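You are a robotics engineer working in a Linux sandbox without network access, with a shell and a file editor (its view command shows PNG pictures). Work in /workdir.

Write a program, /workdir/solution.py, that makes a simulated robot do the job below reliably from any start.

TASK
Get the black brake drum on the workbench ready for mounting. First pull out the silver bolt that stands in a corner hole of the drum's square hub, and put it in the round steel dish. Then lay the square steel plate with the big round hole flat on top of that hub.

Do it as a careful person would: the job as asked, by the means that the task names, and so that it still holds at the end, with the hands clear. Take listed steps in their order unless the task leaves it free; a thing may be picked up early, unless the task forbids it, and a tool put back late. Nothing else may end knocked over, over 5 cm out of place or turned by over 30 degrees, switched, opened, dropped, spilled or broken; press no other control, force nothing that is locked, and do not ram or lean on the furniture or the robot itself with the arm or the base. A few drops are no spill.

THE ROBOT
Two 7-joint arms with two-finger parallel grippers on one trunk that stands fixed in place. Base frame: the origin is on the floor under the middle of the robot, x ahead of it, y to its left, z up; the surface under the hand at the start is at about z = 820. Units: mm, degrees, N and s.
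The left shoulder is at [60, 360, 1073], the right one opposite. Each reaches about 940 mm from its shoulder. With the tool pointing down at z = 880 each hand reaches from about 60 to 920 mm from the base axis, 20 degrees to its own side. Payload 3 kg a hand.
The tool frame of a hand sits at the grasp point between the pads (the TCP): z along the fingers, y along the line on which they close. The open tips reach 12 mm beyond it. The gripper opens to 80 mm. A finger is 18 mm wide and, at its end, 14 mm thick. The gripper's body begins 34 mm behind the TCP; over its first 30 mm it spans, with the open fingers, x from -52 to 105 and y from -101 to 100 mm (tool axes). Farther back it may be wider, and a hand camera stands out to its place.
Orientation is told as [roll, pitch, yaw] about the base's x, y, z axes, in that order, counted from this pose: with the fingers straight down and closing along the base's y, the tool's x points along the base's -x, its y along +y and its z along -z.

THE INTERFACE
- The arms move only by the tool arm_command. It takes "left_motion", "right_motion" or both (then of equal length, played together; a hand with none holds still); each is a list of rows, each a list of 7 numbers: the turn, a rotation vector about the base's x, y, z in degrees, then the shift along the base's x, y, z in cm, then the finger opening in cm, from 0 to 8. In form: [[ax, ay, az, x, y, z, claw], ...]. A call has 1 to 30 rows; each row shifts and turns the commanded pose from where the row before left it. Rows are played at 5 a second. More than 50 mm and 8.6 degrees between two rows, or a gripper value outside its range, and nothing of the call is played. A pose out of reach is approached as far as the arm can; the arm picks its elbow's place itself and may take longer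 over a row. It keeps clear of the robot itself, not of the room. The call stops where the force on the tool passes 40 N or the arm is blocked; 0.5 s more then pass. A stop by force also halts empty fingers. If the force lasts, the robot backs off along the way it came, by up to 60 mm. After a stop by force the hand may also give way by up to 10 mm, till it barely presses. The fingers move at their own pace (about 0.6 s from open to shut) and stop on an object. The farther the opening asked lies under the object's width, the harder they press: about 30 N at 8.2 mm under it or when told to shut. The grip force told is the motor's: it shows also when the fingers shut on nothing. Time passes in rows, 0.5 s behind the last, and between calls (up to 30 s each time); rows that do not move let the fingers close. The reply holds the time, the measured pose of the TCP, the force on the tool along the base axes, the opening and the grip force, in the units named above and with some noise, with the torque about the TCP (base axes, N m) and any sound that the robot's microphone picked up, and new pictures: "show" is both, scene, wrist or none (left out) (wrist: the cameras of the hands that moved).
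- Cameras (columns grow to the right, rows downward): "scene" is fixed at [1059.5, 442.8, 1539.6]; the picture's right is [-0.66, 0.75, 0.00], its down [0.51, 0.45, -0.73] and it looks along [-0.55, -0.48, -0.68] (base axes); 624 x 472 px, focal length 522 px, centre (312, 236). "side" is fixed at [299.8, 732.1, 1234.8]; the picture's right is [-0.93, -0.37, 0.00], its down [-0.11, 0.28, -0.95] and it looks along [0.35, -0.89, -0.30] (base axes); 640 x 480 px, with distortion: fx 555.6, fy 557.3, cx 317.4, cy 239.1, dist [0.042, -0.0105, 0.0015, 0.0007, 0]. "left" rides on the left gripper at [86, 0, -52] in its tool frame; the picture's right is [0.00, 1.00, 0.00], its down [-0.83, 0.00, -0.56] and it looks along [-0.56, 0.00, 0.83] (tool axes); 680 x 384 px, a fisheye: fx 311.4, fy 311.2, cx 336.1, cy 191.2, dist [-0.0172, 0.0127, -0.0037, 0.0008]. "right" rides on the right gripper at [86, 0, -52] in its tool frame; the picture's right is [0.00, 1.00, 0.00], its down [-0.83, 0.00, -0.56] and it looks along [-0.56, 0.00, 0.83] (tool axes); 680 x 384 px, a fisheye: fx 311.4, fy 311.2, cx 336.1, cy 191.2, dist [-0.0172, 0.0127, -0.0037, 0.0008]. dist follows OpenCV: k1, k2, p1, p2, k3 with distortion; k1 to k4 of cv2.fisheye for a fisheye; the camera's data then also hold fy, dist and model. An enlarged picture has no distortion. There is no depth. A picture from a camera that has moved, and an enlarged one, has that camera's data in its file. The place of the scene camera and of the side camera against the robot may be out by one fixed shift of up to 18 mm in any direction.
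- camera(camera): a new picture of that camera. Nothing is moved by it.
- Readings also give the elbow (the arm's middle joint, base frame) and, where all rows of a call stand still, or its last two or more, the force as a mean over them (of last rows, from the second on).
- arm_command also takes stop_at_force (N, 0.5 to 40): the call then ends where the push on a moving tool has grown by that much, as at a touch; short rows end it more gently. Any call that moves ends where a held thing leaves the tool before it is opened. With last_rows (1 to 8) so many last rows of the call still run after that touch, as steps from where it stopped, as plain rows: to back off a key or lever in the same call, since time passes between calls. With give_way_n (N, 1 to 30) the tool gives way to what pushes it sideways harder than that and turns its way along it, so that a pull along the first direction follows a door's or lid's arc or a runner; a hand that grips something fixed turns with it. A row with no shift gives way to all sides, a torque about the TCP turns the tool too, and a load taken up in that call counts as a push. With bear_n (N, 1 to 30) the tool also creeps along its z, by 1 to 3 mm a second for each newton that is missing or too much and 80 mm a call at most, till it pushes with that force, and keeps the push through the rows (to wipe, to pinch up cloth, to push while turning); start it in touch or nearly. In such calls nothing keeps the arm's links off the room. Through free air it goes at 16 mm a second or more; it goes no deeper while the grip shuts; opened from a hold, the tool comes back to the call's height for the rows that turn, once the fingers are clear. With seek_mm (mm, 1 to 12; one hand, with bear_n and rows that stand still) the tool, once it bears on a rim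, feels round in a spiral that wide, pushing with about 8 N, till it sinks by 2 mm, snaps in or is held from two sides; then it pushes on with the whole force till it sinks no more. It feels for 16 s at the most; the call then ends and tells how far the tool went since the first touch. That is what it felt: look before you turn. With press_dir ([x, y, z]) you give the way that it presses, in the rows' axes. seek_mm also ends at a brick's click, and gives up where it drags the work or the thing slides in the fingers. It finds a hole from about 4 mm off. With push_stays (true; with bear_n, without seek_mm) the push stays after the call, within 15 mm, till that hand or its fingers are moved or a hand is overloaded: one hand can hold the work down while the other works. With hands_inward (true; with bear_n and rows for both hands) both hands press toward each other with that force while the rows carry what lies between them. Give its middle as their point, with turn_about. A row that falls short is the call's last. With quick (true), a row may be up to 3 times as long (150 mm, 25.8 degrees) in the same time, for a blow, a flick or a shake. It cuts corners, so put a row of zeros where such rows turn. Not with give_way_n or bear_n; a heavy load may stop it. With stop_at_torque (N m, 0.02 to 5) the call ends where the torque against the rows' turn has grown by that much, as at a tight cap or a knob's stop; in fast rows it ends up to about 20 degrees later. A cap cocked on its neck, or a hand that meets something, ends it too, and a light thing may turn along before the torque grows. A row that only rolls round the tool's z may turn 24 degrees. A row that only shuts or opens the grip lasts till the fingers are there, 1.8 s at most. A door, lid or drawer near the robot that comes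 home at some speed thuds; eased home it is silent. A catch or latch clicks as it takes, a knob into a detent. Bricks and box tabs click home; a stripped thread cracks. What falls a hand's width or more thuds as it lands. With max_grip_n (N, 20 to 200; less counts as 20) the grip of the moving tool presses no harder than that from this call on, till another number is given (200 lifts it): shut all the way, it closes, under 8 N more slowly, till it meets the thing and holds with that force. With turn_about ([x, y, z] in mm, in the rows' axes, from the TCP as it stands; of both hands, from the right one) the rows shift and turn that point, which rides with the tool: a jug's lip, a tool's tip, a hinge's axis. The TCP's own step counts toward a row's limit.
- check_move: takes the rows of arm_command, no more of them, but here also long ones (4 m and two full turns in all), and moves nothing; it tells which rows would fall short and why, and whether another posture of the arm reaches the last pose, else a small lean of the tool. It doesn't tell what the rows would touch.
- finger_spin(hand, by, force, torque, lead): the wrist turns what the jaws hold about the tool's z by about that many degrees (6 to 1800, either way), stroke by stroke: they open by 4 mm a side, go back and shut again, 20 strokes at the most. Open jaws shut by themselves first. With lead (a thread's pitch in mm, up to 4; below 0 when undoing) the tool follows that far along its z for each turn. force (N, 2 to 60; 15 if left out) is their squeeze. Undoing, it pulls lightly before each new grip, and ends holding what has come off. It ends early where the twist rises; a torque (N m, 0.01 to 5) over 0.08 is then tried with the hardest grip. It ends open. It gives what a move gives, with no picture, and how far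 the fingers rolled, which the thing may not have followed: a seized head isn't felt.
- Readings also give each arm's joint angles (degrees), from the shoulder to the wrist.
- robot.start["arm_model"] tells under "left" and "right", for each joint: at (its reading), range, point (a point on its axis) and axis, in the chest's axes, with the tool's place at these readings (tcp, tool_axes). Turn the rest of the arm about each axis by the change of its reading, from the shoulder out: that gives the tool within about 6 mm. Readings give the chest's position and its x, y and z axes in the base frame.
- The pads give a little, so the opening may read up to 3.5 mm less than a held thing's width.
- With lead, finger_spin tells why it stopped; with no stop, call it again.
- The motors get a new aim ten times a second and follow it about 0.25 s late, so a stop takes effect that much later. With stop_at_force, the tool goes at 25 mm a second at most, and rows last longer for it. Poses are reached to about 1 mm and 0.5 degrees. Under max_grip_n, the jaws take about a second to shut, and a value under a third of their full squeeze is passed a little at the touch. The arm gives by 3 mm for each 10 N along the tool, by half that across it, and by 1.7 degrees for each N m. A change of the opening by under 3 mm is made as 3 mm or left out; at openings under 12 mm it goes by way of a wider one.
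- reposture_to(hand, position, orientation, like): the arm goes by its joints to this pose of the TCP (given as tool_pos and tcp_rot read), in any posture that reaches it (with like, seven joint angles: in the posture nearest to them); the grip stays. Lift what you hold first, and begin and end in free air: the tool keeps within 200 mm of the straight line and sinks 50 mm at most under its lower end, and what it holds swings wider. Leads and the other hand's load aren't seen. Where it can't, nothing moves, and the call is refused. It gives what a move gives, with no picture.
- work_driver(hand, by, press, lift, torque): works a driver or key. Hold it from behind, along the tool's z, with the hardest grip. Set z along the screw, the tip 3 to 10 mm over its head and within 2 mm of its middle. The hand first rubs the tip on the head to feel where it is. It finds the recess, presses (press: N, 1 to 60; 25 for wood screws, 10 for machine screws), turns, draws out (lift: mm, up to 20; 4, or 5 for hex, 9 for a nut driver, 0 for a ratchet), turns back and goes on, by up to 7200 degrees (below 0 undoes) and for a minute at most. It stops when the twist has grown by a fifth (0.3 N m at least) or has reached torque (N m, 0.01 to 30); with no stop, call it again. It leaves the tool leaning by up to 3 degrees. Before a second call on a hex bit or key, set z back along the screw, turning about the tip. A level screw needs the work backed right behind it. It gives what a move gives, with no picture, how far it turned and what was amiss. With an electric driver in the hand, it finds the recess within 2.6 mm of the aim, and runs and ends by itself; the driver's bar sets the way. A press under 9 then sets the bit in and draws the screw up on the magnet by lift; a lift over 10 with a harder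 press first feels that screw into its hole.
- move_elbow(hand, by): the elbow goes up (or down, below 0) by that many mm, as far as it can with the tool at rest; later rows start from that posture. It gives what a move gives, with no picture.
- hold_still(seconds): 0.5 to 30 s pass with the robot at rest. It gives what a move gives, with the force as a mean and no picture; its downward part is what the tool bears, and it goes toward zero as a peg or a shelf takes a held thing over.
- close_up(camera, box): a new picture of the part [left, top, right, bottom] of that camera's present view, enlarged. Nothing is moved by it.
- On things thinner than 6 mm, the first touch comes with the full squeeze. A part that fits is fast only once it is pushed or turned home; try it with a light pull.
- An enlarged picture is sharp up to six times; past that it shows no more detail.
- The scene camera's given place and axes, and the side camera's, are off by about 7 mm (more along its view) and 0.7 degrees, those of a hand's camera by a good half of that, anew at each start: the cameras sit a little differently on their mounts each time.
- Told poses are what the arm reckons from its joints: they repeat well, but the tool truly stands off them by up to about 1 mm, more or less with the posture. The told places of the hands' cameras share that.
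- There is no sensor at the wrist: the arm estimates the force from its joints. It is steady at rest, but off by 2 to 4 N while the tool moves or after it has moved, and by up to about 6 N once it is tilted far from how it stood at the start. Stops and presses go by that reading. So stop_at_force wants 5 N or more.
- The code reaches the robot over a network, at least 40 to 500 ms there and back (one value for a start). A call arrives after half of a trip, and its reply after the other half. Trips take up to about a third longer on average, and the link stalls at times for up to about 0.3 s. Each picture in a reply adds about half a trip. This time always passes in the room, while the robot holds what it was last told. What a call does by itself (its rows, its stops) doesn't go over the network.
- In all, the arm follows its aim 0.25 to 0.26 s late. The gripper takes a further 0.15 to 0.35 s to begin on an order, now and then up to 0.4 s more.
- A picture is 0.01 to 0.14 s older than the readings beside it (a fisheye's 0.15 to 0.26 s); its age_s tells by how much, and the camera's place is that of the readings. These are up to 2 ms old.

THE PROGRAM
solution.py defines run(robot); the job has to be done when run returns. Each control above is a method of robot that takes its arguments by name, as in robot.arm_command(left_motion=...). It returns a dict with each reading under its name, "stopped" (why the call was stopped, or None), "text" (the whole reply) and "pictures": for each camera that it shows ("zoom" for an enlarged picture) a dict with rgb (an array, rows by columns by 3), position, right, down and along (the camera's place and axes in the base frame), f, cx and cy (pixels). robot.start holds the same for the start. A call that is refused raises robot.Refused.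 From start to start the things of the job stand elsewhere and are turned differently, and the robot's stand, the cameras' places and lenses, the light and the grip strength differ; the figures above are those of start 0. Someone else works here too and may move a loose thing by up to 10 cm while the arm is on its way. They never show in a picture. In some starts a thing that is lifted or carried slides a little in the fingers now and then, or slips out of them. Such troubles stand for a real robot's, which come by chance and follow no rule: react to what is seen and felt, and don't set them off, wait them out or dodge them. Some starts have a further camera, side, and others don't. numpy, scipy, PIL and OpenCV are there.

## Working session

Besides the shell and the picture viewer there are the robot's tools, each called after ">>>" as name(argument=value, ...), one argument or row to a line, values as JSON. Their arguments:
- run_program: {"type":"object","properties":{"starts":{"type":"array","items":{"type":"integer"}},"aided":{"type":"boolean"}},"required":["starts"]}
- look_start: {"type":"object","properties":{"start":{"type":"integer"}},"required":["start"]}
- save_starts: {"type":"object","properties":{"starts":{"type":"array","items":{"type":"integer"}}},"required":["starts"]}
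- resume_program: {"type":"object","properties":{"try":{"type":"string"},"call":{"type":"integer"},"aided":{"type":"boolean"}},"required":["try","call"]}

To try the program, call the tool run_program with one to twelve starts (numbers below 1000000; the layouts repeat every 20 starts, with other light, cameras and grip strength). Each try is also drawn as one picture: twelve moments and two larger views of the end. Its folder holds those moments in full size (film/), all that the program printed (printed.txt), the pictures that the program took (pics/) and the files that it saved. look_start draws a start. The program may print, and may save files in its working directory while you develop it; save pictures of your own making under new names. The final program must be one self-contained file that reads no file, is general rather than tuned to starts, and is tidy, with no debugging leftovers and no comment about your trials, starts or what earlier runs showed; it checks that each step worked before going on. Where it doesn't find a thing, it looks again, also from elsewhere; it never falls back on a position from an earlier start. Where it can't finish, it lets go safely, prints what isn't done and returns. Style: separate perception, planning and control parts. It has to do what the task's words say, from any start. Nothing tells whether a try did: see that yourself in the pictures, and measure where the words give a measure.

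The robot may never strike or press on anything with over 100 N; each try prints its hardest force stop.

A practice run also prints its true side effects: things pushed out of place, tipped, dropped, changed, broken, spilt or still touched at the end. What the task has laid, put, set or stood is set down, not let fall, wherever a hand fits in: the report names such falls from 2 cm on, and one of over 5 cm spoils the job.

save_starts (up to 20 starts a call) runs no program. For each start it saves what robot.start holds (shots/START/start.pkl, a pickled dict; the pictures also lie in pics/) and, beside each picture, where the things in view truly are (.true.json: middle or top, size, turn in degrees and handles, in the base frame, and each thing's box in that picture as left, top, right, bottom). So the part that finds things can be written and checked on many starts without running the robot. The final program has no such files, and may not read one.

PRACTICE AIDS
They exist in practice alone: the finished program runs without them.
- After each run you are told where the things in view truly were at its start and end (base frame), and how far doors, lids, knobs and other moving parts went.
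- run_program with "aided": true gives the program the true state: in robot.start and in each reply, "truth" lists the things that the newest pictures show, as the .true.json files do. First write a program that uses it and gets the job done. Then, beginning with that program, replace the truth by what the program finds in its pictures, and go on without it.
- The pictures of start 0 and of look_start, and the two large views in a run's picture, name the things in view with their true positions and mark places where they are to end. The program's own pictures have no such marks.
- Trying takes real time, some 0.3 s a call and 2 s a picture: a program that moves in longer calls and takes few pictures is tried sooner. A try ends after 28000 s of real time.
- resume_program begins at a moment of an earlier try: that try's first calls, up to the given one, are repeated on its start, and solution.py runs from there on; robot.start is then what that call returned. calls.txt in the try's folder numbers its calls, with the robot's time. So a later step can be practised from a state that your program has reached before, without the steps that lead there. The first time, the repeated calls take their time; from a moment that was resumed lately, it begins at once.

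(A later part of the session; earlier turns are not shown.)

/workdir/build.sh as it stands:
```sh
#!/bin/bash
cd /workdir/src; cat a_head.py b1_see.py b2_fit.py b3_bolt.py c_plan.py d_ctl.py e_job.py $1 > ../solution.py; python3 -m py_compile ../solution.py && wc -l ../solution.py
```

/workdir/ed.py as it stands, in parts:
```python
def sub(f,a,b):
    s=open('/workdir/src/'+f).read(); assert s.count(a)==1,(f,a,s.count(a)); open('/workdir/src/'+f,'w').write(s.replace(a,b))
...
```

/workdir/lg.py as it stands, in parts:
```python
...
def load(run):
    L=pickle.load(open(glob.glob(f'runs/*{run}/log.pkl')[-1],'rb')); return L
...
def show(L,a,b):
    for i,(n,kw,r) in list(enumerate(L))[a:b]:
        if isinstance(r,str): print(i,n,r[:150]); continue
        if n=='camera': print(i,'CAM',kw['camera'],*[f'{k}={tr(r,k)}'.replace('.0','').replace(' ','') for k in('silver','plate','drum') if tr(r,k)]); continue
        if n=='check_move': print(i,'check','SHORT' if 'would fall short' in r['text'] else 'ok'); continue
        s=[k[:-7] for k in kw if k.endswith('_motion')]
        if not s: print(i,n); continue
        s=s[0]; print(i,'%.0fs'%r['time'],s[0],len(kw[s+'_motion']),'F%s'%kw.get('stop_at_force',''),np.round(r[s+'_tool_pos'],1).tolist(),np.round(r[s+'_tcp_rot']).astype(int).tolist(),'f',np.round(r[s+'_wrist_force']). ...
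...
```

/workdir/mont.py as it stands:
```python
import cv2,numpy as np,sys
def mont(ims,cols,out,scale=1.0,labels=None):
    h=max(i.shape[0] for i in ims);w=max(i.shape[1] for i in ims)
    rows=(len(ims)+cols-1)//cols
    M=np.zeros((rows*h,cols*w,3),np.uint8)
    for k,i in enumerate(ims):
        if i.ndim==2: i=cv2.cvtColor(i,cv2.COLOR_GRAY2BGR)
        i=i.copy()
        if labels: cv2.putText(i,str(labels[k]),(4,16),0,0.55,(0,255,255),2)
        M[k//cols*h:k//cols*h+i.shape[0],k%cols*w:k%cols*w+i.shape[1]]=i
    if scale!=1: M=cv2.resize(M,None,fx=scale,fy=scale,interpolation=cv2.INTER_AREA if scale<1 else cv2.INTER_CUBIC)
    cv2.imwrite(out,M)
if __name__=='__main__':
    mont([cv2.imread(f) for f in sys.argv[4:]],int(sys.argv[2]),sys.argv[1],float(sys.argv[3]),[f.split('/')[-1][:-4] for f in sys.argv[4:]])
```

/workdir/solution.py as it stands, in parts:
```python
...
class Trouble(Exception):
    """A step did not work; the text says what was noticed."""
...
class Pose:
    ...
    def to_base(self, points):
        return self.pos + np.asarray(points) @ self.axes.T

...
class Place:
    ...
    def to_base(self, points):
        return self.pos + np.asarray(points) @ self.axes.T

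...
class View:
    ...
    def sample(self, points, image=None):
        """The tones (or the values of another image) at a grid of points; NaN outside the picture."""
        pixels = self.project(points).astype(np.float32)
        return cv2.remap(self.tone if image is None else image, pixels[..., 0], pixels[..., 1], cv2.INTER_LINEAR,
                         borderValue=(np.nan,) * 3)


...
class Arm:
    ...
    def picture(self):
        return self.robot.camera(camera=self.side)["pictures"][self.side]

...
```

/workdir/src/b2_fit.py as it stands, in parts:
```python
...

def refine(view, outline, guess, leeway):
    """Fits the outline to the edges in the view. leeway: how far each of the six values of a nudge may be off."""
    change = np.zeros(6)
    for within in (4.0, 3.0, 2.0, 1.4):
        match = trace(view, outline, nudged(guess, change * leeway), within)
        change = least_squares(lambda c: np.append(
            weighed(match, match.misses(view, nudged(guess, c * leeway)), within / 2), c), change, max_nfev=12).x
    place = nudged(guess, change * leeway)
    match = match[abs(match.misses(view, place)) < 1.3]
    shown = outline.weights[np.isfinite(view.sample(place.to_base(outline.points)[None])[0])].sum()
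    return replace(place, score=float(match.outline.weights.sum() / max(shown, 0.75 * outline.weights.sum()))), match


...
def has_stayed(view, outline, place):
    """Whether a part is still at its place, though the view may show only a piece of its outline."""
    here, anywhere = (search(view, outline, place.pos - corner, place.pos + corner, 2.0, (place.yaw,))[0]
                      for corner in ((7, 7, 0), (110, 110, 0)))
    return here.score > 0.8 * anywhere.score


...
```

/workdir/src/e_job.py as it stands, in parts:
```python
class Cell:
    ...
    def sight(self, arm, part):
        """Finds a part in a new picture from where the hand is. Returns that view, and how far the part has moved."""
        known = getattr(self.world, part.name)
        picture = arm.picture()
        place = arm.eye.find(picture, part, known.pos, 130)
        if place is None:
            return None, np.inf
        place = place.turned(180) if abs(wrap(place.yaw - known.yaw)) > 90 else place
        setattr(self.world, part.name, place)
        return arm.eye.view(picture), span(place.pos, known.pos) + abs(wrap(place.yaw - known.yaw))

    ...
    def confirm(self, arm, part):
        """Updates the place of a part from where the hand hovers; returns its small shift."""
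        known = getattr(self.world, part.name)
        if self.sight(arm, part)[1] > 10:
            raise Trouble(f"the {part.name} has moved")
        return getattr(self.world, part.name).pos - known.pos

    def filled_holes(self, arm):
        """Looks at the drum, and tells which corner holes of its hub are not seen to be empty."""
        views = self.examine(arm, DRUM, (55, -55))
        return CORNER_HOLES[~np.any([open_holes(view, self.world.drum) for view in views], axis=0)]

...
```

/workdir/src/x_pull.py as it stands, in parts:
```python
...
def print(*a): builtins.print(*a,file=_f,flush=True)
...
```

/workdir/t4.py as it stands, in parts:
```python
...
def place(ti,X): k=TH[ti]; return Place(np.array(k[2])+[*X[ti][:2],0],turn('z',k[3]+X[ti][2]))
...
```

```bash
cd /workdir && cp solution.py /tmp/solution_v3.py && cat ed.py && python3 - <<'E'
from ed import *
sub('b2_fit.py','''def refine(view, outline, guess, leeway):''','''def share_shown(view, outline, place):
    """The share of an outline that lies within the picture."""
    return np.average(np.isfinite(view.sample(place.to_base(outline.points)[None])[0]), weights=outline.weights)


def refine(view, outline, guess, leeway):''')
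sub('b2_fit.py','''    shown = outline.weights[np.isfinite(view.sample(place.to_base(outline.points)[None])[0])].sum()
    return replace(place, score=float(match.outline.weights.sum() / max(shown, 0.75 * outline.weights.sum()))), match
''','''    fitting = match.outline.weights.sum() / outline.weights.sum()
    return replace(place, score=float(fitting / max(share_shown(view, outline, place), 0.75))), match
''')
sub('e_job.py','''        if place is None:
            return None, np.inf
''','''        if place is None:
            return arm.eye.view(picture), np.inf
''')
sub('e_job.py','''        """Updates the place of a part from where the hand hovers; returns its small shift."""
        known = getattr(self.world, part.name)
        if self.sight(arm, part)[1] > 10:
            raise Trouble(f"the {part.name} has moved")
''','''        """Updates the place of a part from where the hand hovers; returns its small shift.

        Where too little of the part is in the picture to measure it, the piece that shows has to be in its place.
        """
        known = getattr(self.world, part.name)
        view, shift = self.sight(arm, part)
        cut_off = np.isinf(shift) and share_shown(view, part.outline, known) < 0.85
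        if shift > 10 and not (cut_off and has_stayed(view, part.rough_outline, known)):
            raise Trouble(f"the {part.name} is not seen in its place")
''')
E
cat src/x_dev.py; cat lg.py; ./build.sh x_dev.py; tail -5 solution.py
```

```text
def sub(f,a,b):
    s=open('/workdir/src/'+f).read(); assert s.count(a)==1,(f,a,s.count(a)); open('/workdir/src/'+f,'w').write(s.replace(a,b))
def between(f,a,b,new):
    """replace from the start of marker a up to (not including) marker b"""
    s=open('/workdir/src/'+f).read(); assert s.count(a)==1,(f,a,s.count(a)); i=s.index(a); j=s.index(b,i+1) if b else len(s)
    open('/workdir/src/'+f,'w').write(s[:i]+new+s[j:])


import pickle, traceback, builtins
_real_run = run
_eyes = []
_eye_init = Eye.__init__
def _init(s): _eye_init(s); _eyes.append(s)
Eye.__init__ = _init
class _Proxy:
    def __init__(s, robot): s._r, s.log, s.Refused, s.start = robot, [], robot.Refused, robot.start; s.t=0; s.add('start', {}, robot.start)
    def add(s, name, kw, r):
        r = dict(r); s.t = r.get('time', s.t); r['mounts'] = dict(zip(SIDES, [e.state[:6].copy() for e in _eyes]))
        r['pictures'] = {c: {**p, 'rgb': cv2.imencode('.png', p['rgb'])[1]} for c, p in r.get('pictures', {}).items()}
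        s.log.append((name, kw, r))
    def __getattr__(s, name):
        f = getattr(s._r, name)
        def call(**kw):
            try: r = f(**kw)
            except s.Refused as e: s.log.append((name, kw, 'REFUSED %s' % e)); builtins.print('REFUSED', name, e); raise
            s.add(name, kw, r); return r
        return call
def run(robot):
    global print
    p = _Proxy(robot)
    print = lambda *a: builtins.print('[%d %.0fs]' % (len(p.log) - 1, p.t), *(str(x).replace('; the commanded pose is now the measured one', '').replace('. ', ' ') for x in a))
    try: _real_run(p)
    except Exception: builtins.print(traceback.format_exc()[-300:])
    finally: pickle.dump(p.log, open('log.pkl', 'wb'))
import pickle,sys,glob,cv2,numpy as np
def load(run):
    L=pickle.load(open(glob.glob(f'runs/*{run}/log.pkl')[-1],'rb')); return L
def pic(r,c=None):
    p=dict(r['pictures'][c] if c else list(r['pictures'].values())[0]); p['rgb']=cv2.imdecode(p['rgb'],1); return p
def tr(r,key):
    T=r.get('truth') or []; T=T['things'] if isinstance(T,dict) else T
    t=[t for t in T if key in t['name']]; return (t[0]['centre'],t[0]['yaw'],t[0]['tilt']) if t else None
def show(L,a,b):
    for i,(n,kw,r) in list(enumerate(L))[a:b]:
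        if isinstance(r,str): print(i,n,r[:150]); continue
        if n=='camera': print(i,'CAM',kw['camera'],*[f'{k}={tr(r,k)}'.replace('.0','').replace(' ','') for k in('silver','plate','drum') if tr(r,k)]); continue
        if n=='check_move': print(i,'check','SHORT' if 'would fall short' in r['text'] else 'ok'); continue
        s=[k[:-7] for k in kw if k.endswith('_motion')]
        if not s: print(i,n); continue
        s=s[0]; print(i,'%.0fs'%r['time'],s[0],len(kw[s+'_motion']),'F%s'%kw.get('stop_at_force',''),np.round(r[s+'_tool_pos'],1).tolist(),np.round(r[s+'_tcp_rot']).astype(int).tolist(),'f',np.round(r[s+'_wrist_force']).astype(int).tolist(),'w',r[s+'_width'],(r['stopped'] or '')[:110])
if __name__=='__main__':
    L=load(sys.argv[1]); a,b=(int(x) for x in sys.argv[2:4]); show(L,a,b)
    if len(sys.argv)>4:
        from mont import mont
        I=[i for i in range(a,min(b,len(L))) if L[i][0]=='camera'][-int(sys.argv[4]):]
        mont([pic(L[i][2])['rgb'][...,::-1] for i in I],2 if len(I)<5 else 3,'v/m.png',0.8,I)
1836 ../solution.py
    p = _Proxy(robot)
    print = lambda *a: builtins.print('[%d %.0fs]' % (len(p.log) - 1, p.t), *(str(x).replace('; the commanded pose is now the measured one', '').replace('. ', ' ') for x in a))
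    try: _real_run(p)
    except Exception: builtins.print(traceback.format_exc()[-300:])
    finally: pickle.dump(p.log, open('log.pkl', 'wb'))
```

>>> run_program(
  starts=[90,86,81],
  aided=true,
)

```text
start 90: the program ran to its end; ended at 179 s after 117 calls; force stops 1, the hardest at 40 N; side effects: none; picture: runs/031_start90/film.png
truly, at the start (base frame, mm): silver flange bolt middle [465.0, 419.0, 939.0], turned 79.0 degrees; steel parts dish middle [315.0, 85.0, 841.0], turned -8.0 degrees; steel setting plate middle [321.0, 652.0, 825.0], turned 61.0 degrees; right brake drum middle [422.0, 394.0, 888.0], turned 79.0 degrees; washer middle [350.0, 103.0, 835.0], turned -13.0 degrees; nut middle [329.0, 56.0, 838.0], turned 27.0 degrees; nut middle [318.0, 97.0, 838.0], turned 57.0 degrees; washer middle [294.0, 119.0, 835.0], turned -13.0 degrees; nut middle [286.0, 71.0, 838.0], turned -3.0 degrees; sponge middle [560.0, 630.0, 836.0]
truly, at the end (base frame, mm): silver flange bolt middle [339.0, 80.0, 842.0], turned 81.0 degrees; steel parts dish middle [315.0, 85.0, 841.0], turned -8.0 degrees; steel setting plate middle [423.0, 394.0, 947.0], turned 81.0 degrees; right brake drum middle [422.0, 394.0, 888.0], turned 79.0 degrees

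start 86: the program ran to its end; ended at 195 s after 140 calls; force stops 1, the hardest at 40 N; side effects: none; picture: runs/031_start86/film.png
truly, at the start (base frame, mm): silver flange bolt middle [669.0, 321.0, 939.0], turned 1.0 degrees; steel parts dish middle [552.0, 111.0, 841.0], turned -149.0 degrees; steel setting plate middle [367.0, 502.0, 825.0], turned 23.0 degrees; right brake drum middle [636.0, 357.0, 888.0], turned 1.0 degrees; washer middle [537.0, 74.0, 835.0], turned -154.0 degrees; nut middle [523.0, 124.0, 838.0], turned -114.0 degrees; nut middle [557.0, 100.0, 838.0], turned -84.0 degrees; nut middle [566.0, 140.0, 838.0], turned -144.0 degrees; washer middle [590.0, 98.0, 835.0], turned -154.0 degrees
truly, at the end (base frame, mm): silver flange bolt middle [528.0, 92.0, 842.0], turned -132.0 degrees; steel parts dish middle [552.0, 111.0, 841.0], turned -149.0 degrees; steel setting plate middle [636.0, 358.0, 947.0], turned 4.0 degrees; right brake drum middle [636.0, 357.0, 888.0], turned 1.0 degrees
[89 127s] Trouble: the fingers did not get into the plate's hole.

start 81: the program ran to its end; ended at 247 s after 152 calls; force stops 0; side effects: none; picture: runs/031_start81/film.png
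truly, at the start (base frame, mm): silver flange bolt middle [750.0, -295.0, 939.0], turned 159.0 degrees; steel parts dish middle [438.0, -69.0, 841.0], turned 86.0 degrees; steel setting plate middle [696.0, 173.0, 825.0], turned -58.0 degrees; right brake drum middle [767.0, -341.0, 888.0], turned 159.0 degrees; nut middle [466.0, -53.0, 838.0], turned 121.0 degrees; washer middle [417.0, -36.0, 835.0], turned 81.0 degrees; nut middle [427.0, -67.0, 838.0], turned 151.0 degrees; nut middle [454.0, -97.0, 838.0], turned 91.0 degrees; washer middle [406.0, -93.0, 835.0], turned 81.0 degrees
truly, at the end (base frame, mm): silver flange bolt middle [473.0, -102.0, 842.0], turned -154.0 degrees; steel parts dish middle [438.0, -69.0, 841.0], turned 86.0 degrees; steel setting plate middle [768.0, -342.0, 947.0], turned -20.0 degrees; right brake drum middle [767.0, -341.0, 888.0], turned 159.0 degrees
[100 160s] Trouble: the fingers did not get into the plate's hole.
```

```bash
cd /workdir && python3 - <<'E'
from lg import *
for run in ('031_start90','031_start86'):
    L=load(run)
    for i,(n,kw,r) in enumerate(L):
        if isinstance(r,dict) and r.get('stopped'): print(run,i,kw.get('stop_at_force'),r['stopped'][:200])
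L=load('031_start90'); show(L,28,48)
print(); L=load('031_start86'); show(L,78,96)
print(); L=load('031_start81'); show(L,90,106)
E
```

```text
031_start90 31 6.0 stopped in row 17 (left hand): the force on the tool changed by as much as was asked; the commanded pose now lies on the row's line, as far along as the tool got
031_start90 32 6.0 stopped in row 3 (left hand): the force on the tool changed by as much as was asked; the commanded pose now lies on the row's line, as far along as the tool got
031_start90 38 10.0 stopped in row 11 (left hand): the force on the tool passed its limit at 40 N (the readings are from after the stop); the commanded pose is now the measured one
031_start90 39 10.0 stopped in row 8 (left hand): the force on the tool changed by as much as was asked; the commanded pose now lies on the row's line, as far along as the tool got
031_start90 89 6.0 stopped in row 16 (left hand): the force on the tool changed by as much as was asked; the commanded pose now lies on the row's line, as far along as the tool got
031_start90 90 6.0 stopped in row 3 (left hand): the force on the tool changed by as much as was asked; the commanded pose now lies on the row's line, as far along as the tool got
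031_start90 104 8.0 stopped in row 9 (left hand): the force on the tool changed by as much as was asked; the commanded pose now lies on the row's line, as far along as the tool got
031_start90 105 8.0 stopped in row 3 (left hand): the force on the tool changed by as much as was asked; the commanded pose now lies on the row's line, as far along as the tool got
031_start86 31 6.0 stopped in row 17 (left hand): the force on the tool changed by as much as was asked; the commanded pose now lies on the row's line, as far along as the tool got
031_start86 32 6.0 stopped in row 4 (left hand): the force on the tool changed by as much as was asked; the commanded pose now lies on the row's line, as far along as the tool got
031_start86 38 10.0 stopped in row 10 (left hand): the force on the tool passed its limit at 40 N (the readings are from after the stop); the commanded pose is now the measured one
031_start86 87 6.0 stopped in row 10 (left hand): the force on the tool changed by as much as was asked; the commanded pose now lies on the row's line, as far along as the tool got
031_start86 88 6.0 stopped in row 2 (left hand): the force on the tool changed by as much as was asked; the commanded pose now lies on the row's line, as far along as the tool got
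031_start86 114 6.0 stopped in row 16 (left hand): the force on the tool changed by as much as was asked; the commanded pose now lies on the row's line, as far along as the tool got
031_start86 115 6.0 stopped in row 3 (left hand): the force on the tool changed by as much as was asked; the commanded pose now lies on the row's line, as far along as the tool got
031_start86 127 8.0 stopped in row 8 (left hand): the force on the tool changed by as much as was asked; the commanded pose now lies on the row's line, as far along as the tool got
031_start86 128 8.0 stopped in row 3 (left hand): the force on the tool changed by as much as was asked; the commanded pose now lies on the row's line, as far along as the tool got
28 39s l 18 F [460.4, 419.6, 1021.8] [0, -20, -1] f [2, 0, 0] w 0.0 
29 CAM left silver=([465,419,939],79,0) plate=([321,652,825],61,0) drum=([422,394,888],79,0)
30 41s l 3 F [467.8, 419.5, 999.5] [0, -20, -1] f [1, 1, 0] w 0.0 
31 45s l 19 F6.0 [467.9, 419.5, 974.3] [0, -20, -1] f [1, 1, 1] w 0.0 stopped in row 17 (left hand): the force on the tool changed by as much as was asked; the commanded pose now l
32 46s l 6 F6.0 [468.4, 419.5, 974.3] [0, -20, -1] f [0, 0, 0] w 0.0 stopped in row 3 (left hand): the force on the tool changed by as much as was asked; the commanded pose now li
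33 CAM left silver=([465,419,939],79,0) plate=([321,652,825],61,0) drum=([422,394,888],79,0)
34 48s l 2 F [459.5, 419.0, 978.3] [0, -20, -2] f [2, 1, -1] w 0.0 
35 49s l 1 F [459.6, 419.2, 978.2] [0, -20, -2] f [2, 1, -1] w 34.0 
36 51s l 6 F6.0 [460.1, 419.5, 966.2] [0, -20, -2] f [1, 0, 0] w 34.0 
37 52s l 1 F [460.0, 419.5, 966.3] [0, -20, -2] f [1, 0, 0] w 15.5 
38 55s l 20 F10.0 [459.2, 417.9, 977.5] [0, -20, 16] f [-1, -2, 3] w 14.2 stopped in row 11 (left hand): the force on the tool passed its limit at 40 N (the readings are from after the
39 57s l 9 F10.0 [459.9, 416.7, 977.7] [0, -20, 31] f [2, 2, -2] w 14.0 stopped in row 8 (left hand): the force on the tool changed by as much as was asked; the commanded pose now li
40 60s l 11 F [461.0, 416.1, 977.6] [0, -20, 51] f [-1, -4, -1] w 14.0 
41 62s l 8 F10.0 [461.5, 416.8, 984.6] [0, -20, 51] f [1, 0, -2] w 14.0 
42 64s l 5 F10.0 [461.6, 417.2, 993.8] [0, -20, 51] f [2, 1, -2] w 14.0 
43 65s l 4 F [461.4, 417.1, 1020.6] [0, -20, 51] f [1, 0, -2] w 14.0 
44 check ok
45 71s l 23 F [324.5, 89.2, 968.4] [0, 0, -46] f [2, 2, 0] w 13.8 
46 CAM left silver=([321,93,940],16,20) plate=([321,652,825],61,0) drum=([422,394,888],79,0)
47 check ok

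78 check ok
79 115s l 16 F [394.0, 507.6, 937.1] [0, 15, 24] f [0, -1, 0] w 80.1 
80 CAM left silver=([528,92,842],-132,79) plate=([367,502,825],23,0) drum=([636,357,888],1,0)
81 117s l 1 F [393.8, 507.7, 937.2] [0, 15, 24] f [0, -1, 0] w 0.0 
82 check ok
83 121s l 16 F [369.5, 501.8, 907.8] [0, 0, -56] f [-1, -1, -1] w 0.0 
84 122s l 1 F [369.2, 501.9, 888.6] [0, 0, -56] f [-2, 0, 0] w 0.0 
85 CAM left silver=([528,92,842],-132,79) plate=([367,502,825],23,0) drum=([636,357,888],1,0)
86 124s l 4 F [368.7, 501.1, 858.3] [0, 0, -56] f [-1, 0, 1] w 0.0 
87 126s l 21 F6.0 [369.4, 501.4, 842.4] [0, 0, -56] f [0, 0, 0] w 0.0 stopped in row 10 (left hand): the force on the tool changed by as much as was asked; the commanded pose now l
88 127s l 12 F6.0 [369.3, 501.4, 842.4] [0, 0, -56] f [0, -1, 0] w 0.0 stopped in row 2 (left hand): the force on the tool changed by as much as was asked; the commanded pose now li
89 CAM left silver=([528,92,842],-132,79) plate=([298,507,825],23,0) drum=([636,357,888],1,0)
90 129s l 7 F [369.7, 501.1, 897.3] [0, 0, -56] f [-2, -2, 0] w 0.0 
91 check ok
92 130s l 1 F [369.5, 500.9, 907.6] [0, 0, -56] f [-1, -2, -1] w 0.0 
93 134s l 16 F [341.7, 490.6, 1223.2] [0, 0, 25] f [-1, 0, 0] w 0.0 
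94 CAM scene silver=([528,92,842],-132,79) plate=([298,507,825],23,0) drum=([636,357,888],1,0)
95 136s l 1 F [341.7, 490.7, 1222.9] [0, 0, 25] f [-1, 0, 0] w 79.8 

90 148s r 18 F [666.5, 149.0, 938.2] [0, -12, 39] f [-1, -1, 1] w 79.6 
91 CAM right silver=([473,-102,842],-154,79) plate=([696,173,825],-58,0) drum=([767,-341,888],159,0)
92 150s r 1 F [666.7, 148.6, 937.5] [0, -12, 40] f [-1, -1, 1] w 0.0 
93 check ok
94 152s r 6 F [696.4, 173.0, 909.0] [0, -15, 70] f [-1, 0, 1] w 0.0 
95 153s r 1 F [695.9, 173.3, 889.5] [0, -15, 70] f [-1, 0, 1] w 0.0 
96 CAM right silver=([473,-102,842],-154,79) plate=([668,148,825],-61,0) drum=([767,-341,888],159,0)
97 155s r 4 F [695.1, 173.1, 858.9] [0, -15, 70] f [0, -1, 1] w 0.0 
98 159s r 20 F6.0 [694.9, 172.9, 834.3] [0, -15, 70] f [-1, -1, 2] w 0.0 stopped in row 16 (right hand): the force on the tool changed by as much as was asked; the commanded pose now 
99 160s r 7 F6.0 [694.7, 173.0, 834.3] [0, -15, 70] f [-1, -1, 2] w 0.0 stopped in row 4 (right hand): the force on the tool changed by as much as was asked; the commanded pose now l
100 CAM right silver=([473,-102,842],-154,79) plate=([628,113,825],-62,0) drum=([767,-341,888],159,0)
101 162s r 7 F [694.9, 172.9, 888.7] [0, -15, 70] f [0, -1, 1] w 0.0 
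102 check ok
103 163s r 1 F [695.6, 172.6, 907.9] [0, -15, 70] f [0, -1, 0] w 0.0 
104 170s r 28 F [341.2, -490.5, 1223.5] [0, 0, -24] f [0, 1, 1] w 0.0 
105 CAM scene silver=([473,-102,842],-154,79) plate=([628,113,825],-62,0) drum=([767,-341,888],159,0)
```

```bash
cd /workdir && ./build.sh && awk 'length>120' solution.py && grep -n "print(" solution.py && python3 -m pyflakes solution.py 2>&1 | head; python3 -c "import solution" && md5sum solution.py
```

```text
1808 ../solution.py
1794:            print(f"Trouble: {trouble}.")
1804:        print(f"Not done: {step.goal}.")
1808:        print(f"The hands are not parked: {trouble}.")
python3.13: No module named pyflakes
28f9d6dc441ebd654201110e871d5eb3  solution.py
```

>>> run_program(
  starts=[91,92,93,94,95,96,97,98,104,105,110,130],
)

```text
start 91: the program ran to its end; ended at 178 s after 115 calls; force stops 1, the hardest at 40 N; side effects: none; picture: runs/032_start91/film.png
truly, at the start (base frame, mm): silver flange bolt middle [551.0, 269.0, 939.0], turned -87.0 degrees; steel parts dish middle [317.0, 64.0, 841.0], turned 7.0 degrees; steel setting plate middle [295.0, 550.0, 825.0], turned -44.0 degrees; right brake drum middle [586.0, 304.0, 888.0], turned -87.0 degrees; nut middle [338.0, 40.0, 838.0], turned 42.0 degrees; washer middle [346.0, 91.0, 835.0], turned 2.0 degrees; nut middle [317.0, 76.0, 838.0], turned 72.0 degrees; nut middle [293.0, 43.0, 838.0], turned 12.0 degrees; washer middle [288.0, 91.0, 835.0], turned 2.0 degrees
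truly, at the end (base frame, mm): silver flange bolt middle [339.0, 63.0, 842.0], turned 84.0 degrees; steel parts dish middle [317.0, 64.0, 841.0], turned 7.0 degrees; steel setting plate middle [586.0, 303.0, 947.0], turned -85.0 degrees; right brake drum middle [586.0, 304.0, 888.0], turned -87.0 degrees

start 92: the program ran to its end; ended at 267 s after 161 calls; force stops 0; side effects: none; picture: runs/032_start92/film.png
truly, at the start (base frame, mm): silver flange bolt middle [697.0, -85.0, 939.0], turned -166.0 degrees; steel parts dish middle [451.0, -344.0, 841.0], turned 99.0 degrees; steel setting plate middle [559.0, 365.0, 825.0], turned 43.0 degrees; right brake drum middle [738.0, -113.0, 888.0], turned -166.0 degrees; nut middle [475.0, -322.0, 838.0], turned 134.0 degrees; nut middle [473.0, -368.0, 838.0], turned 104.0 degrees; washer middle [423.0, -316.0, 835.0], turned 94.0 degrees; nut middle [439.0, -345.0, 838.0], turned 164.0 degrees; washer middle [425.0, -374.0, 835.0], turned 94.0 degrees
truly, at the end (base frame, mm): silver flange bolt middle [401.0, -349.0, 842.0], turned -168.0 degrees; steel parts dish middle [451.0, -344.0, 841.0], turned 99.0 degrees; steel setting plate middle [738.0, -114.0, 947.0], turned -171.0 degrees; right brake drum middle [738.0, -113.0, 888.0], turned -166.0 degrees; washer middle [425.0, -374.0, 835.0], turned 94.0 degrees; nut middle [439.0, -345.0, 838.0], turned 164.0 degrees; nut middle [473.0, -368.0, 838.0], turned 104.0 degrees; washer middle [423.0, -316.0, 835.0], turned 94.0 degrees; nut middle [475.0, -322.0, 838.0], turned 134.0 degrees
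Trouble: the dish is not where it was thought to be.
Trouble: the fingers did not get into the plate's hole.

start 93: the program ran to its end; ended at 330 s after 175 calls; force stops 0; side effects: none; picture: runs/032_start93/film.png
truly, at the start (base frame, mm): silver flange bolt middle [555.0, 7.0, 939.0], turned -123.0 degrees; steel parts dish middle [567.0, -311.0, 841.0], turned 35.0 degrees; steel setting plate middle [758.0, 256.0, 825.0], turned 90.0 degrees; right brake drum middle [604.0, 14.0, 888.0], turned -123.0 degrees; nut middle [597.0, -323.0, 838.0], turned 70.0 degrees; nut middle [561.0, -301.0, 838.0], turned 100.0 degrees; washer middle [580.0, -274.0, 835.0], turned 30.0 degrees; nut middle [555.0, -341.0, 838.0], turned 40.0 degrees; washer middle [529.0, -301.0, 835.0], turned 30.0 degrees; crumpled paper ball middle [706.0, -497.0, 846.0], turned -135.0 degrees
truly, at the end (base frame, mm): silver flange bolt middle [588.0, -305.0, 842.0], turned -76.0 degrees; steel parts dish middle [567.0, -311.0, 841.0], turned 35.0 degrees; steel setting plate middle [605.0, 14.0, 947.0], turned 58.0 degrees; right brake drum middle [604.0, 14.0, 888.0], turned -123.0 degrees
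Trouble: the bolt has slipped out.

start 94: the program ran to its end; ended at 194 s after 119 calls; force stops 0; side effects: none; picture: runs/032_start94/film.png
truly, at the start (base frame, mm): silver flange bolt middle [655.0, -207.0, 939.0], turned -43.0 degrees; steel parts dish middle [414.0, 1.0, 841.0], turned 123.0 degrees; steel setting plate middle [868.0, 416.0, 825.0], turned 122.0 degrees; right brake drum middle [656.0, -158.0, 888.0], turned -43.0 degrees; nut middle [443.0, -12.0, 838.0], turned 128.0 degrees; washer middle [402.0, -37.0, 835.0], turned 118.0 degrees; nut middle [403.0, -5.0, 838.0], turned -172.0 degrees; nut middle [426.0, 30.0, 838.0], turned 158.0 degrees
truly, at the end (base frame, mm): silver flange bolt middle [433.0, 15.0, 842.0], turned -98.0 degrees; steel parts dish middle [414.0, 1.0, 841.0], turned 123.0 degrees; steel setting plate middle [655.0, -156.0, 947.0], turned 143.0 degrees; right brake drum middle [656.0, -158.0, 888.0], turned -42.0 degrees

start 95: the program ran to its end; ended at 242 s after 144 calls; force stops 0; side effects: none; picture: runs/032_start95/film.png
truly, at the start (base frame, mm): silver flange bolt middle [741.0, -143.0, 939.0], turned -131.0 degrees; steel parts dish middle [401.0, -35.0, 841.0], turned 2.0 degrees; steel setting plate middle [918.0, 337.0, 825.0], turned -152.0 degrees; right brake drum middle [791.0, -143.0, 888.0], turned -131.0 degrees; crumpled paper ball middle [671.0, -461.0, 846.0], turned -135.0 degrees; nut middle [420.0, -61.0, 838.0], turned 37.0 degrees; washer middle [432.0, -10.0, 835.0], turned -3.0 degrees; nut middle [375.0, -53.0, 838.0], turned 7.0 degrees; nut middle [402.0, -23.0, 838.0], turned 67.0 degrees
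truly, at the end (base frame, mm): silver flange bolt middle [417.0, 9.0, 842.0], turned 83.0 degrees; steel parts dish middle [401.0, -35.0, 841.0], turned 2.0 degrees; steel setting plate middle [790.0, -143.0, 947.0], turned -135.0 degrees; right brake drum middle [791.0, -143.0, 888.0], turned -131.0 degrees

start 96: the program ran to its end; ended at 722 s after 397 calls; force stops 0; side effects: none; picture: runs/032_start96/film.png
truly, at the start (base frame, mm): silver flange bolt middle [651.0, -97.0, 939.0], turned -124.0 degrees; steel parts dish middle [591.0, -362.0, 841.0], turned -111.0 degrees; steel setting plate middle [818.0, 323.0, 825.0], turned -132.0 degrees; right brake drum middle [699.0, -91.0, 888.0], turned -124.0 degrees; nut middle [584.0, -331.0, 838.0], turned -106.0 degrees; washer middle [629.0, -349.0, 835.0], turned -116.0 degrees; nut middle [602.0, -367.0, 838.0], turned -46.0 degrees; nut middle [560.0, -369.0, 838.0], turned -76.0 degrees; washer middle [601.0, -400.0, 835.0], turned -116.0 degrees
truly, at the end (base frame, mm): silver flange bolt middle [651.0, -98.0, 952.0], turned -105.0 degrees; steel parts dish middle [591.0, -362.0, 841.0], turned -111.0 degrees; steel setting plate middle [818.0, 323.0, 825.0], turned -132.0 degrees; right brake drum middle [699.0, -91.0, 888.0], turned -123.0 degrees
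Trouble: the bolt has slipped out.
Trouble: what the fingers hold does not come up.
Trouble: what the fingers hold does not come up.
Trouble: what the fingers hold does not come up.
Trouble: what the fingers hold does not come up.
Trouble: what the fingers hold does not come up.
Trouble: what the fingers hold does not come up.
Trouble: what the fingers hold does not come up.
Not done: the bolt is not in the dish.
Not done: the plate does not lie flat on the hub.

start 97: the program ran to its end; ended at 227 s after 133 calls; force stops 1, the hardest at 40 N; side effects: none; picture: runs/032_start97/film.png
truly, at the start (base frame, mm): silver flange bolt middle [526.0, 434.0, 939.0], turned 99.0 degrees; steel parts dish middle [444.0, 72.0, 841.0], turned -44.0 degrees; steel setting plate middle [333.0, 736.0, 825.0], turned -166.0 degrees; right brake drum middle [495.0, 396.0, 888.0], turned 99.0 degrees; washer middle [483.0, 66.0, 835.0], turned -49.0 degrees; nut middle [453.0, 80.0, 838.0], turned 21.0 degrees; nut middle [438.0, 40.0, 838.0], turned -9.0 degrees; washer middle [447.0, 111.0, 835.0], turned -49.0 degrees; nut middle [413.0, 78.0, 838.0], turned -39.0 degrees; crumpled paper ball middle [801.0, 98.0, 846.0], turned -90.0 degrees; sponge middle [560.0, 630.0, 836.0]
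truly, at the end (base frame, mm): silver flange bolt middle [458.0, 51.0, 842.0], turned 173.0 degrees; steel parts dish middle [444.0, 72.0, 841.0], turned -44.0 degrees; steel setting plate middle [496.0, 397.0, 947.0], turned -74.0 degrees; right brake drum middle [495.0, 396.0, 888.0], turned 99.0 degrees
Trouble: the plate is not seen in its place.

start 98: the program ran to its end; ended at 667 s after 396 calls; force stops 0; side effects: none; picture: runs/032_start98/film.png
truly, at the start (base frame, mm): silver flange bolt middle [810.0, -191.0, 939.0], turned 163.0 degrees; steel parts dish middle [489.0, 60.0, 841.0], turned 29.0 degrees; steel setting plate middle [835.0, 247.0, 825.0], turned 113.0 degrees; right brake drum middle [830.0, -236.0, 888.0], turned 163.0 degrees; washer middle [506.0, 96.0, 835.0], turned 24.0 degrees; nut middle [484.0, 71.0, 838.0], turned 94.0 degrees; washer middle [452.0, 75.0, 835.0], turned 24.0 degrees; crumpled paper ball middle [671.0, -461.0, 846.0], turned -135.0 degrees; nut middle [517.0, 45.0, 838.0], turned 64.0 degrees; nut middle [474.0, 32.0, 838.0], turned 34.0 degrees
truly, at the end (base frame, mm): silver flange bolt middle [810.0, -192.0, 952.0], turned 174.0 degrees; steel parts dish middle [489.0, 60.0, 841.0], turned 29.0 degrees; steel setting plate middle [835.0, 247.0, 825.0], turned 113.0 degrees; right brake drum middle [830.0, -236.0, 888.0], turned 163.0 degrees
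Trouble: the bolt is still caught in its hole.
Trouble: what the fingers hold does not come up.
Trouble: what the fingers hold does not come up.
Trouble: what the fingers hold does not come up.
Trouble: what the fingers hold does not come up.
Trouble: what the fingers hold does not come up.
Trouble: what the fingers hold does not come up.
Trouble: what the fingers hold does not come up.
Not done: the bolt is not in the dish.
Not done: the plate does not lie flat on the hub.

start 104: the program ran to its end; ended at 248 s after 133 calls; force stops 1, the hardest at 40 N; side effects: none; picture: runs/032_start104/film.png
truly, at the start (base frame, mm): silver flange bolt middle [710.0, -152.0, 939.0], turned -50.0 degrees; steel parts dish middle [394.0, -18.0, 841.0], turned 133.0 degrees; steel setting plate middle [897.0, 306.0, 825.0], turned -118.0 degrees; right brake drum middle [718.0, -104.0, 888.0], turned -50.0 degrees; nut middle [425.0, -25.0, 838.0], turned 138.0 degrees; washer middle [389.0, -57.0, 835.0], turned 128.0 degrees; nut middle [384.0, -25.0, 838.0], turned -162.0 degrees; nut middle [401.0, 14.0, 838.0], turned 168.0 degrees; washer middle [355.0, -10.0, 835.0], turned 128.0 degrees
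truly, at the end (base frame, mm): silver flange bolt middle [380.0, 24.0, 842.0], turned 115.0 degrees; steel parts dish middle [394.0, -18.0, 841.0], turned 133.0 degrees; steel setting plate middle [718.0, -106.0, 947.0], turned 129.0 degrees; right brake drum middle [718.0, -104.0, 888.0], turned -50.0 degrees
Trouble: the dish is not where it was thought to be.

start 105: the program ran to its end; ended at 939 s after 487 calls; force stops 1, the hardest at 40 N; side effects: none; picture: runs/032_start105/film.png
truly, at the start (base frame, mm): silver flange bolt middle [711.0, -111.0, 939.0], turned -138.0 degrees; steel parts dish middle [532.0, 21.0, 841.0], turned 123.0 degrees; steel setting plate middle [842.0, 377.0, 825.0], turned 160.0 degrees; right brake drum middle [759.0, -116.0, 888.0], turned -137.0 degrees; washer middle [520.0, -17.0, 835.0], turned 118.0 degrees; nut middle [561.0, 9.0, 838.0], turned 128.0 degrees; nut middle [521.0, 16.0, 838.0], turned -172.0 degrees; nut middle [544.0, 51.0, 838.0], turned 158.0 degrees; washer middle [495.0, 35.0, 835.0], turned 118.0 degrees; crumpled paper ball middle [706.0, -426.0, 846.0], turned -135.0 degrees
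truly, at the end (base frame, mm): silver flange bolt middle [522.0, 37.0, 842.0], turned 64.0 degrees; steel parts dish middle [532.0, 21.0, 841.0], turned 123.0 degrees; steel setting plate middle [803.0, 295.0, 825.0], turned 180.0 degrees; right brake drum middle [759.0, -116.0, 888.0], turned -137.0 degrees
Trouble: the right arm was stopped (stopped in row 4 (right hand): the held thing left the tool; the commanded pose is now the measured one).
Trouble: the fingers did not get into the plate's hole.
Trouble: the plate did not come down on the bench.
Trouble: the plate did not come down on the bench.
Trouble: the plate did not come down on the bench.
Trouble: the plate did not come down on the bench.
Trouble: the plate did not come down on the bench.
Trouble: the plate did not come down on the bench.
Trouble: the plate did not come down on the bench.
Not done: the plate does not lie flat on the hub.

start 110: the program ran to its end; ended at 164 s after 115 calls; force stops 0; side effects: none; picture: runs/032_start110/film.png
truly, at the start (base frame, mm): silver flange bolt middle [465.0, 419.0, 939.0], turned 79.0 degrees; steel parts dish middle [315.0, 85.0, 841.0], turned -8.0 degrees; steel setting plate middle [321.0, 652.0, 825.0], turned 61.0 degrees; right brake drum middle [422.0, 394.0, 888.0], turned 79.0 degrees; washer middle [350.0, 103.0, 835.0], turned -13.0 degrees; nut middle [329.0, 56.0, 838.0], turned 27.0 degrees; nut middle [318.0, 97.0, 838.0], turned 57.0 degrees; washer middle [294.0, 119.0, 835.0], turned -13.0 degrees; nut middle [286.0, 71.0, 838.0], turned -3.0 degrees
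truly, at the end (base frame, mm): silver flange bolt middle [281.0, 52.0, 842.0], turned 62.0 degrees; steel parts dish middle [315.0, 85.0, 841.0], turned -8.0 degrees; steel setting plate middle [423.0, 394.0, 947.0], turned 77.0 degrees; right brake drum middle [423.0, 394.0, 888.0], turned 79.0 degrees

start 130: the program ran to its end; ended at 170 s after 117 calls; force stops 1, the hardest at 40 N; side effects: none; picture: runs/032_start130/film.png
truly, at the start (base frame, mm): silver flange bolt middle [464.0, 419.0, 939.0], turned 79.0 degrees; steel parts dish middle [315.0, 85.0, 841.0], turned -8.0 degrees; steel setting plate middle [321.0, 652.0, 825.0], turned 61.0 degrees; right brake drum middle [422.0, 394.0, 888.0], turned 79.0 degrees; washer middle [350.0, 103.0, 835.0], turned -13.0 degrees; nut middle [329.0, 56.0, 838.0], turned 27.0 degrees; nut middle [318.0, 97.0, 838.0], turned 57.0 degrees; nut middle [286.0, 71.0, 838.0], turned -3.0 degrees; washer middle [294.0, 119.0, 835.0], turned -13.0 degrees; sponge middle [560.0, 630.0, 836.0]
truly, at the end (base frame, mm): silver flange bolt middle [341.0, 78.0, 842.0], turned 78.0 degrees; steel parts dish middle [315.0, 85.0, 841.0], turned -8.0 degrees; steel setting plate middle [422.0, 395.0, 947.0], turned 80.0 degrees; right brake drum middle [422.0, 394.0, 888.0], turned 79.0 degrees
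```

```bash
cd /workdir && sed -n 28,60p runs/032_start96/calls.txt | tr '\n' ';'; echo; sed -n 28,60p runs/032_start98/calls.txt | tr '\n' ';'; echo; ls runs/032_start96/pics | grep png | head -40 | tr '\n' ' '; echo;  ls runs/032_start98/pics | grep png | head -40 | tr '\n' ' '; cat src/x_resume.py src/x_dev2.py; python3 - <<'E'
from lg import *
import glob
for f in sorted(glob.glob('runs/0[12]*/log.pkl'))+sorted(glob.glob('runs/031*/log.pkl')):
    L=pickle.load(open(f,'rb'))
    seq=[]
    for i,(n,kw,r) in enumerate(L[:70]):
        if isinstance(r,dict) and kw.get('stop_at_force')==10.0:
            s=[k[:-7] for k in kw if k.endswith('_motion')][0]
            if not seq: z0=L[i-1][2][s+'_tool_pos'][2]; y0=L[i-1][2][s+'_tcp_rot'][2]; t0=L[i-1][2][s+'_tcp_rot'][1]
            st=r['stopped'] or ''
            seq.append('%.1f/%d%s'%(r[s+'_tool_pos'][2]-z0,(r[s+'_tcp_rot'][2]-y0+180)%360-180,'!!' if 'passed' in st else '!' if 'changed' in st else '?' if st else ''))
    if seq and f>'runs/017': print(f[5:-8],round(t0),' '.join(seq))
E
```

```text
28 42.8 s arm_command;29 43.0 s camera;30 44.6 s arm_command;31 48.6 s arm_command;32 50.0 s arm_command;33 50.2 s camera;34 51.5 s arm_command;35 52.8 s arm_command;36 54.8 s arm_command;37 56.1 s arm_command;38 58.9 s arm_command;39 61.5 s arm_command;40 63.1 s arm_command;41 64.8 s arm_command;42 66.3 s arm_command;43 67.3 s arm_command;44 68.4 s arm_command;45 70.5 s arm_command;46 72.1 s arm_command;47 72.4 s check_move;48 75.1 s arm_command;49 75.3 s camera;50 75.8 s check_move;51 79.5 s arm_command;52 79.8 s camera;53 80.3 s check_move;54 85.2 s arm_command;55 85.5 s camera;56 85.9 s check_move;57 87.9 s arm_command;58 88.1 s camera;59 88.4 s check_move;60 94.6 s arm_command;
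28 38.2 s arm_command;29 38.4 s camera;30 39.8 s arm_command;31 43.8 s arm_command;32 45.2 s arm_command;33 45.3 s camera;34 46.4 s arm_command;35 48.0 s arm_command;36 49.9 s arm_command;37 51.1 s arm_command;38 53.8 s arm_command;39 56.0 s arm_command;40 57.4 s arm_command;41 59.0 s arm_command;42 59.8 s arm_command;43 61.4 s arm_command;44 63.4 s arm_command;45 64.8 s arm_command;46 64.9 s check_move;47 68.3 s arm_command;48 68.5 s camera;49 68.8 s check_move;50 72.8 s arm_command;51 72.9 s camera;52 73.3 s check_move;53 78.1 s arm_command;54 78.3 s camera;55 78.6 s check_move;56 81.0 s arm_command;57 81.1 s camera;58 81.2 s check_move;59 87.2 s arm_command;60 87.3 s camera;
000_left.png 000_right.png 000_scene.png 000_side.png 006_scene.png 008_scene.png 012_right.png 016_right.png 019_right.png 023_right.png 026_right.png 030_right.png 035_right.png 040_right.png 060_right.png 064_right.png 068_right.png 071_right.png 075_right.png 078_right.png 082_right.png 085_scene.png 088_right.png 092_right.png 095_right.png 099_right.png 120_right.png 124_right.png 127_right.png 130_right.png 134_right.png 137_right.png 141_right.png 145_scene.png 148_right.png 151_right.png 155_right.png 158_right.png 178_right.png 181_right.png 
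000_left.png 000_right.png 000_scene.png 000_side.png 006_scene.png 008_scene.png 011_right.png 015_right.png 019_right.png 023_right.png 026_right.png 030_right.png 034_right.png 040_right.png 058_right.png 062_right.png 066_right.png 069_right.png 073_right.png 076_right.png 080_right.png 083_scene.png 086_right.png 090_right.png 094_right.png 097_right.png 118_right.png 122_right.png 125_right.png 129_right.png 132_right.png 136_right.png 139_right.png 143_scene.png 146_right.png 149_right.png 153_right.png 156_right.png 176_right.png 179_right.png 

import pickle as _p
_S = {'arm_model': {'left': {'at': [4.22, -15.21, 5.37, 123.85, 1.5, 71.46, 8.91], 'range': [[-164.0, 164.0], [-99.0, 99.0], [-164.0, 164.0], [6.0, 174.0], [-164.0, 164.0], [-33.0, 179.0], [-209.0, 119.0]], 'point': [[60.0, 360.0, 0.0], [60.0, 360.0, 0.0], [-22.7, 366.1, 304.9], [55.8, 352.6, 326.5], [440.9, 289.9, 281.5], [440.9, 289.9, 281.5], [527.6, 276.3, 174.3]], 'axis': [[0.0, 0.0, -1.0], [0.0735, 0.9973, 0.0], [0.2616, -0.0193, -0.965], [0.1633, 0.9863, 0.0246], [-0.9358, 0.1469, 0.3205], [0.155, 0.9879, -0.0003], [0.0027, -0.0002, 1.0]], 'slides': [False, False, False, False, False, False, False], 'tcp': [527.3, 276.3, 74.3], 'tool_axes': [[-1.0, 0.0001, 0.0027], [0.0001, 1.0, 0.0002], [-0.0027, 0.0002, -1.0]]}, 'right': {'at': [12.52, -6.15, 5.41, 101.79, 0.58, 84.32, 17.82], 'range': [[-164.0, 164.0], [-99.0, 99.0], [-164.0, 164.0], [6.0, 174.0], [-164.0, 164.0], [-33.0, 179.0], [-209.0, 119.0]], 'point': [[60.0, -360.0, 0.0], [60.0, -360.0, 0.0], [27.0, -367.3, 314.2], [105.0, -342.0, 323.0], [476.2, -221.6, 367.1], [476.2, -221.6, 367.1], [560.0, -194.7, 260.1]], 'axis': [[0.0, 0.0, 1.0], [-0.2168, 0.9762, 0.0], [-0.1045, -0.0232, 0.9943], [-0.3074, 0.9515, -0.0101], [0.9472, 0.305, -0.0988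], [-0.3065, 0.9519, 0.0], [0.0002, 0.0001, -1.0]], 'slides': [False, False, False, False, False, False, False], 'tcp': [560.0, -194.7, 160.1], 'tool_axes': [[-1.0, -0.0005, -0.0002], [-0.0005, 1.0, 0.0001], [0.0002, 0.0001, -1.0]]}}, 'chest position': [0.1, -0.1, 1073.0], 'chest axes': [[1.0, 0.0002, 0.0], [-0.0002, 1.0, 0.0], [0.0, 0.0, 1.0]]}
_run0 = run
def run(robot):
    robot.start = {**_S, **robot.start, 'pictures': {'scene': 0}}
    BoltStep.attempt = lambda self: None
    _run0(robot)

_choose = PlateStep.choose
def _c(self):
    p = _choose(self); print(p.kind, self.arm.side, round(p.grasp.tilt), self.world.plate.pos.round()); return p
PlateStep.choose = _c
017_start13 -20 11.3/17!! 17.3/40 26.9/39
017_start15 -20 12.1/18! 18.5/40 26.9/40
017_start17 -20 10.7/18!! 18.4/40 26.8/40
017_start18 -20 12.5/18! 18.6/39 27.9/39
017_start32 -20 11.9/33! 11.9/37! 19.2/57 28.7/57
018_start0 -20 11.9/18! 17.0/39 26.2/39
018_start11 -10 11.0/19! 18.7/39 27.2/39
018_start2 -20 11.4/18!! 17.4/39 26.7/39
018_start3 -20 11.9/19! 18.5/39 27.1/39
018_start4 -20 10.9/19! 18.4/39 27.9/39
018_start6 -10 11.5/17! 17.9/40 26.7/40
018_start8 -10 11.7/18!! 17.8/39 26.3/40? 27.8/40
018_start9 -20 12.1/18! 18.7/39 27.0/39
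019_start10 -20 19.0/39 27.3/39
019_start12 -20 11.3/18! 18.6/39 28.3/39
019_start14 -20 12.2/21! 18.5/40 28.0/40
019_start16 -20 11.3/19! 17.4/39 27.0/39
019_start2 -20 12.0/17! 19.7/40 29.2/40
019_start20 -20 12.2/14! 19.0/39 28.3/39
019_start6 -10 11.5/15!! 18.2/39 26.6/39
019_start7 -20 10.8/17! 18.1/40 26.7/40
020_start13 -20 11.3/19!! 17.8/40 27.0/39
020_start17 -20 11.0/17!! 17.8/40 26.5/40
020_start32 -20 12.0/33! 12.0/37! 18.9/57 28.3/57
021_start0 -20 12.3/18! 16.8/39 26.2/39
021_start10 -20 11.0/20! 11.0/30! 18.1/50 27.5/50
021_start14 -20 11.5/18!! 17.9/39 26.6/39
021_start2 -20 11.1/17! 19.1/40 27.4/40
021_start6 -20 10.9/16!! 18.0/40 27.1/40
021_start7 -20 11.7/16! 18.2/40 26.6/40
022_start0 -20 13.0/18! 18.3/39 27.2/39
022_start2 -20 11.5/16!! 18.8/40 27.4/39
022_start3 -20 11.2/18! 17.6/39 26.6/39
022_start4 -20 12.3/18! 18.6/39 27.3/39
022_start5 -20 11.2/16! 17.9/39 26.8/39
022_start7 -20 11.3/17! 17.7/40 26.9/39
031_start81 -20 12.3/16! 18.8/39 27.9/39
031_start86 -20 11.6/17!! 17.5/39 26.8/39
031_start90 -20 11.2/18!! 11.4/32! 18.3/52 27.5/52
```

```bash
cd /workdir && python3 mont.py /tmp/m.png 2 1.0 runs/032_start96/pics/{040,088,092,095}_right.png runs/032_start98/pics/{040,086,090,094}_right.png
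```

```text
(no output)
```

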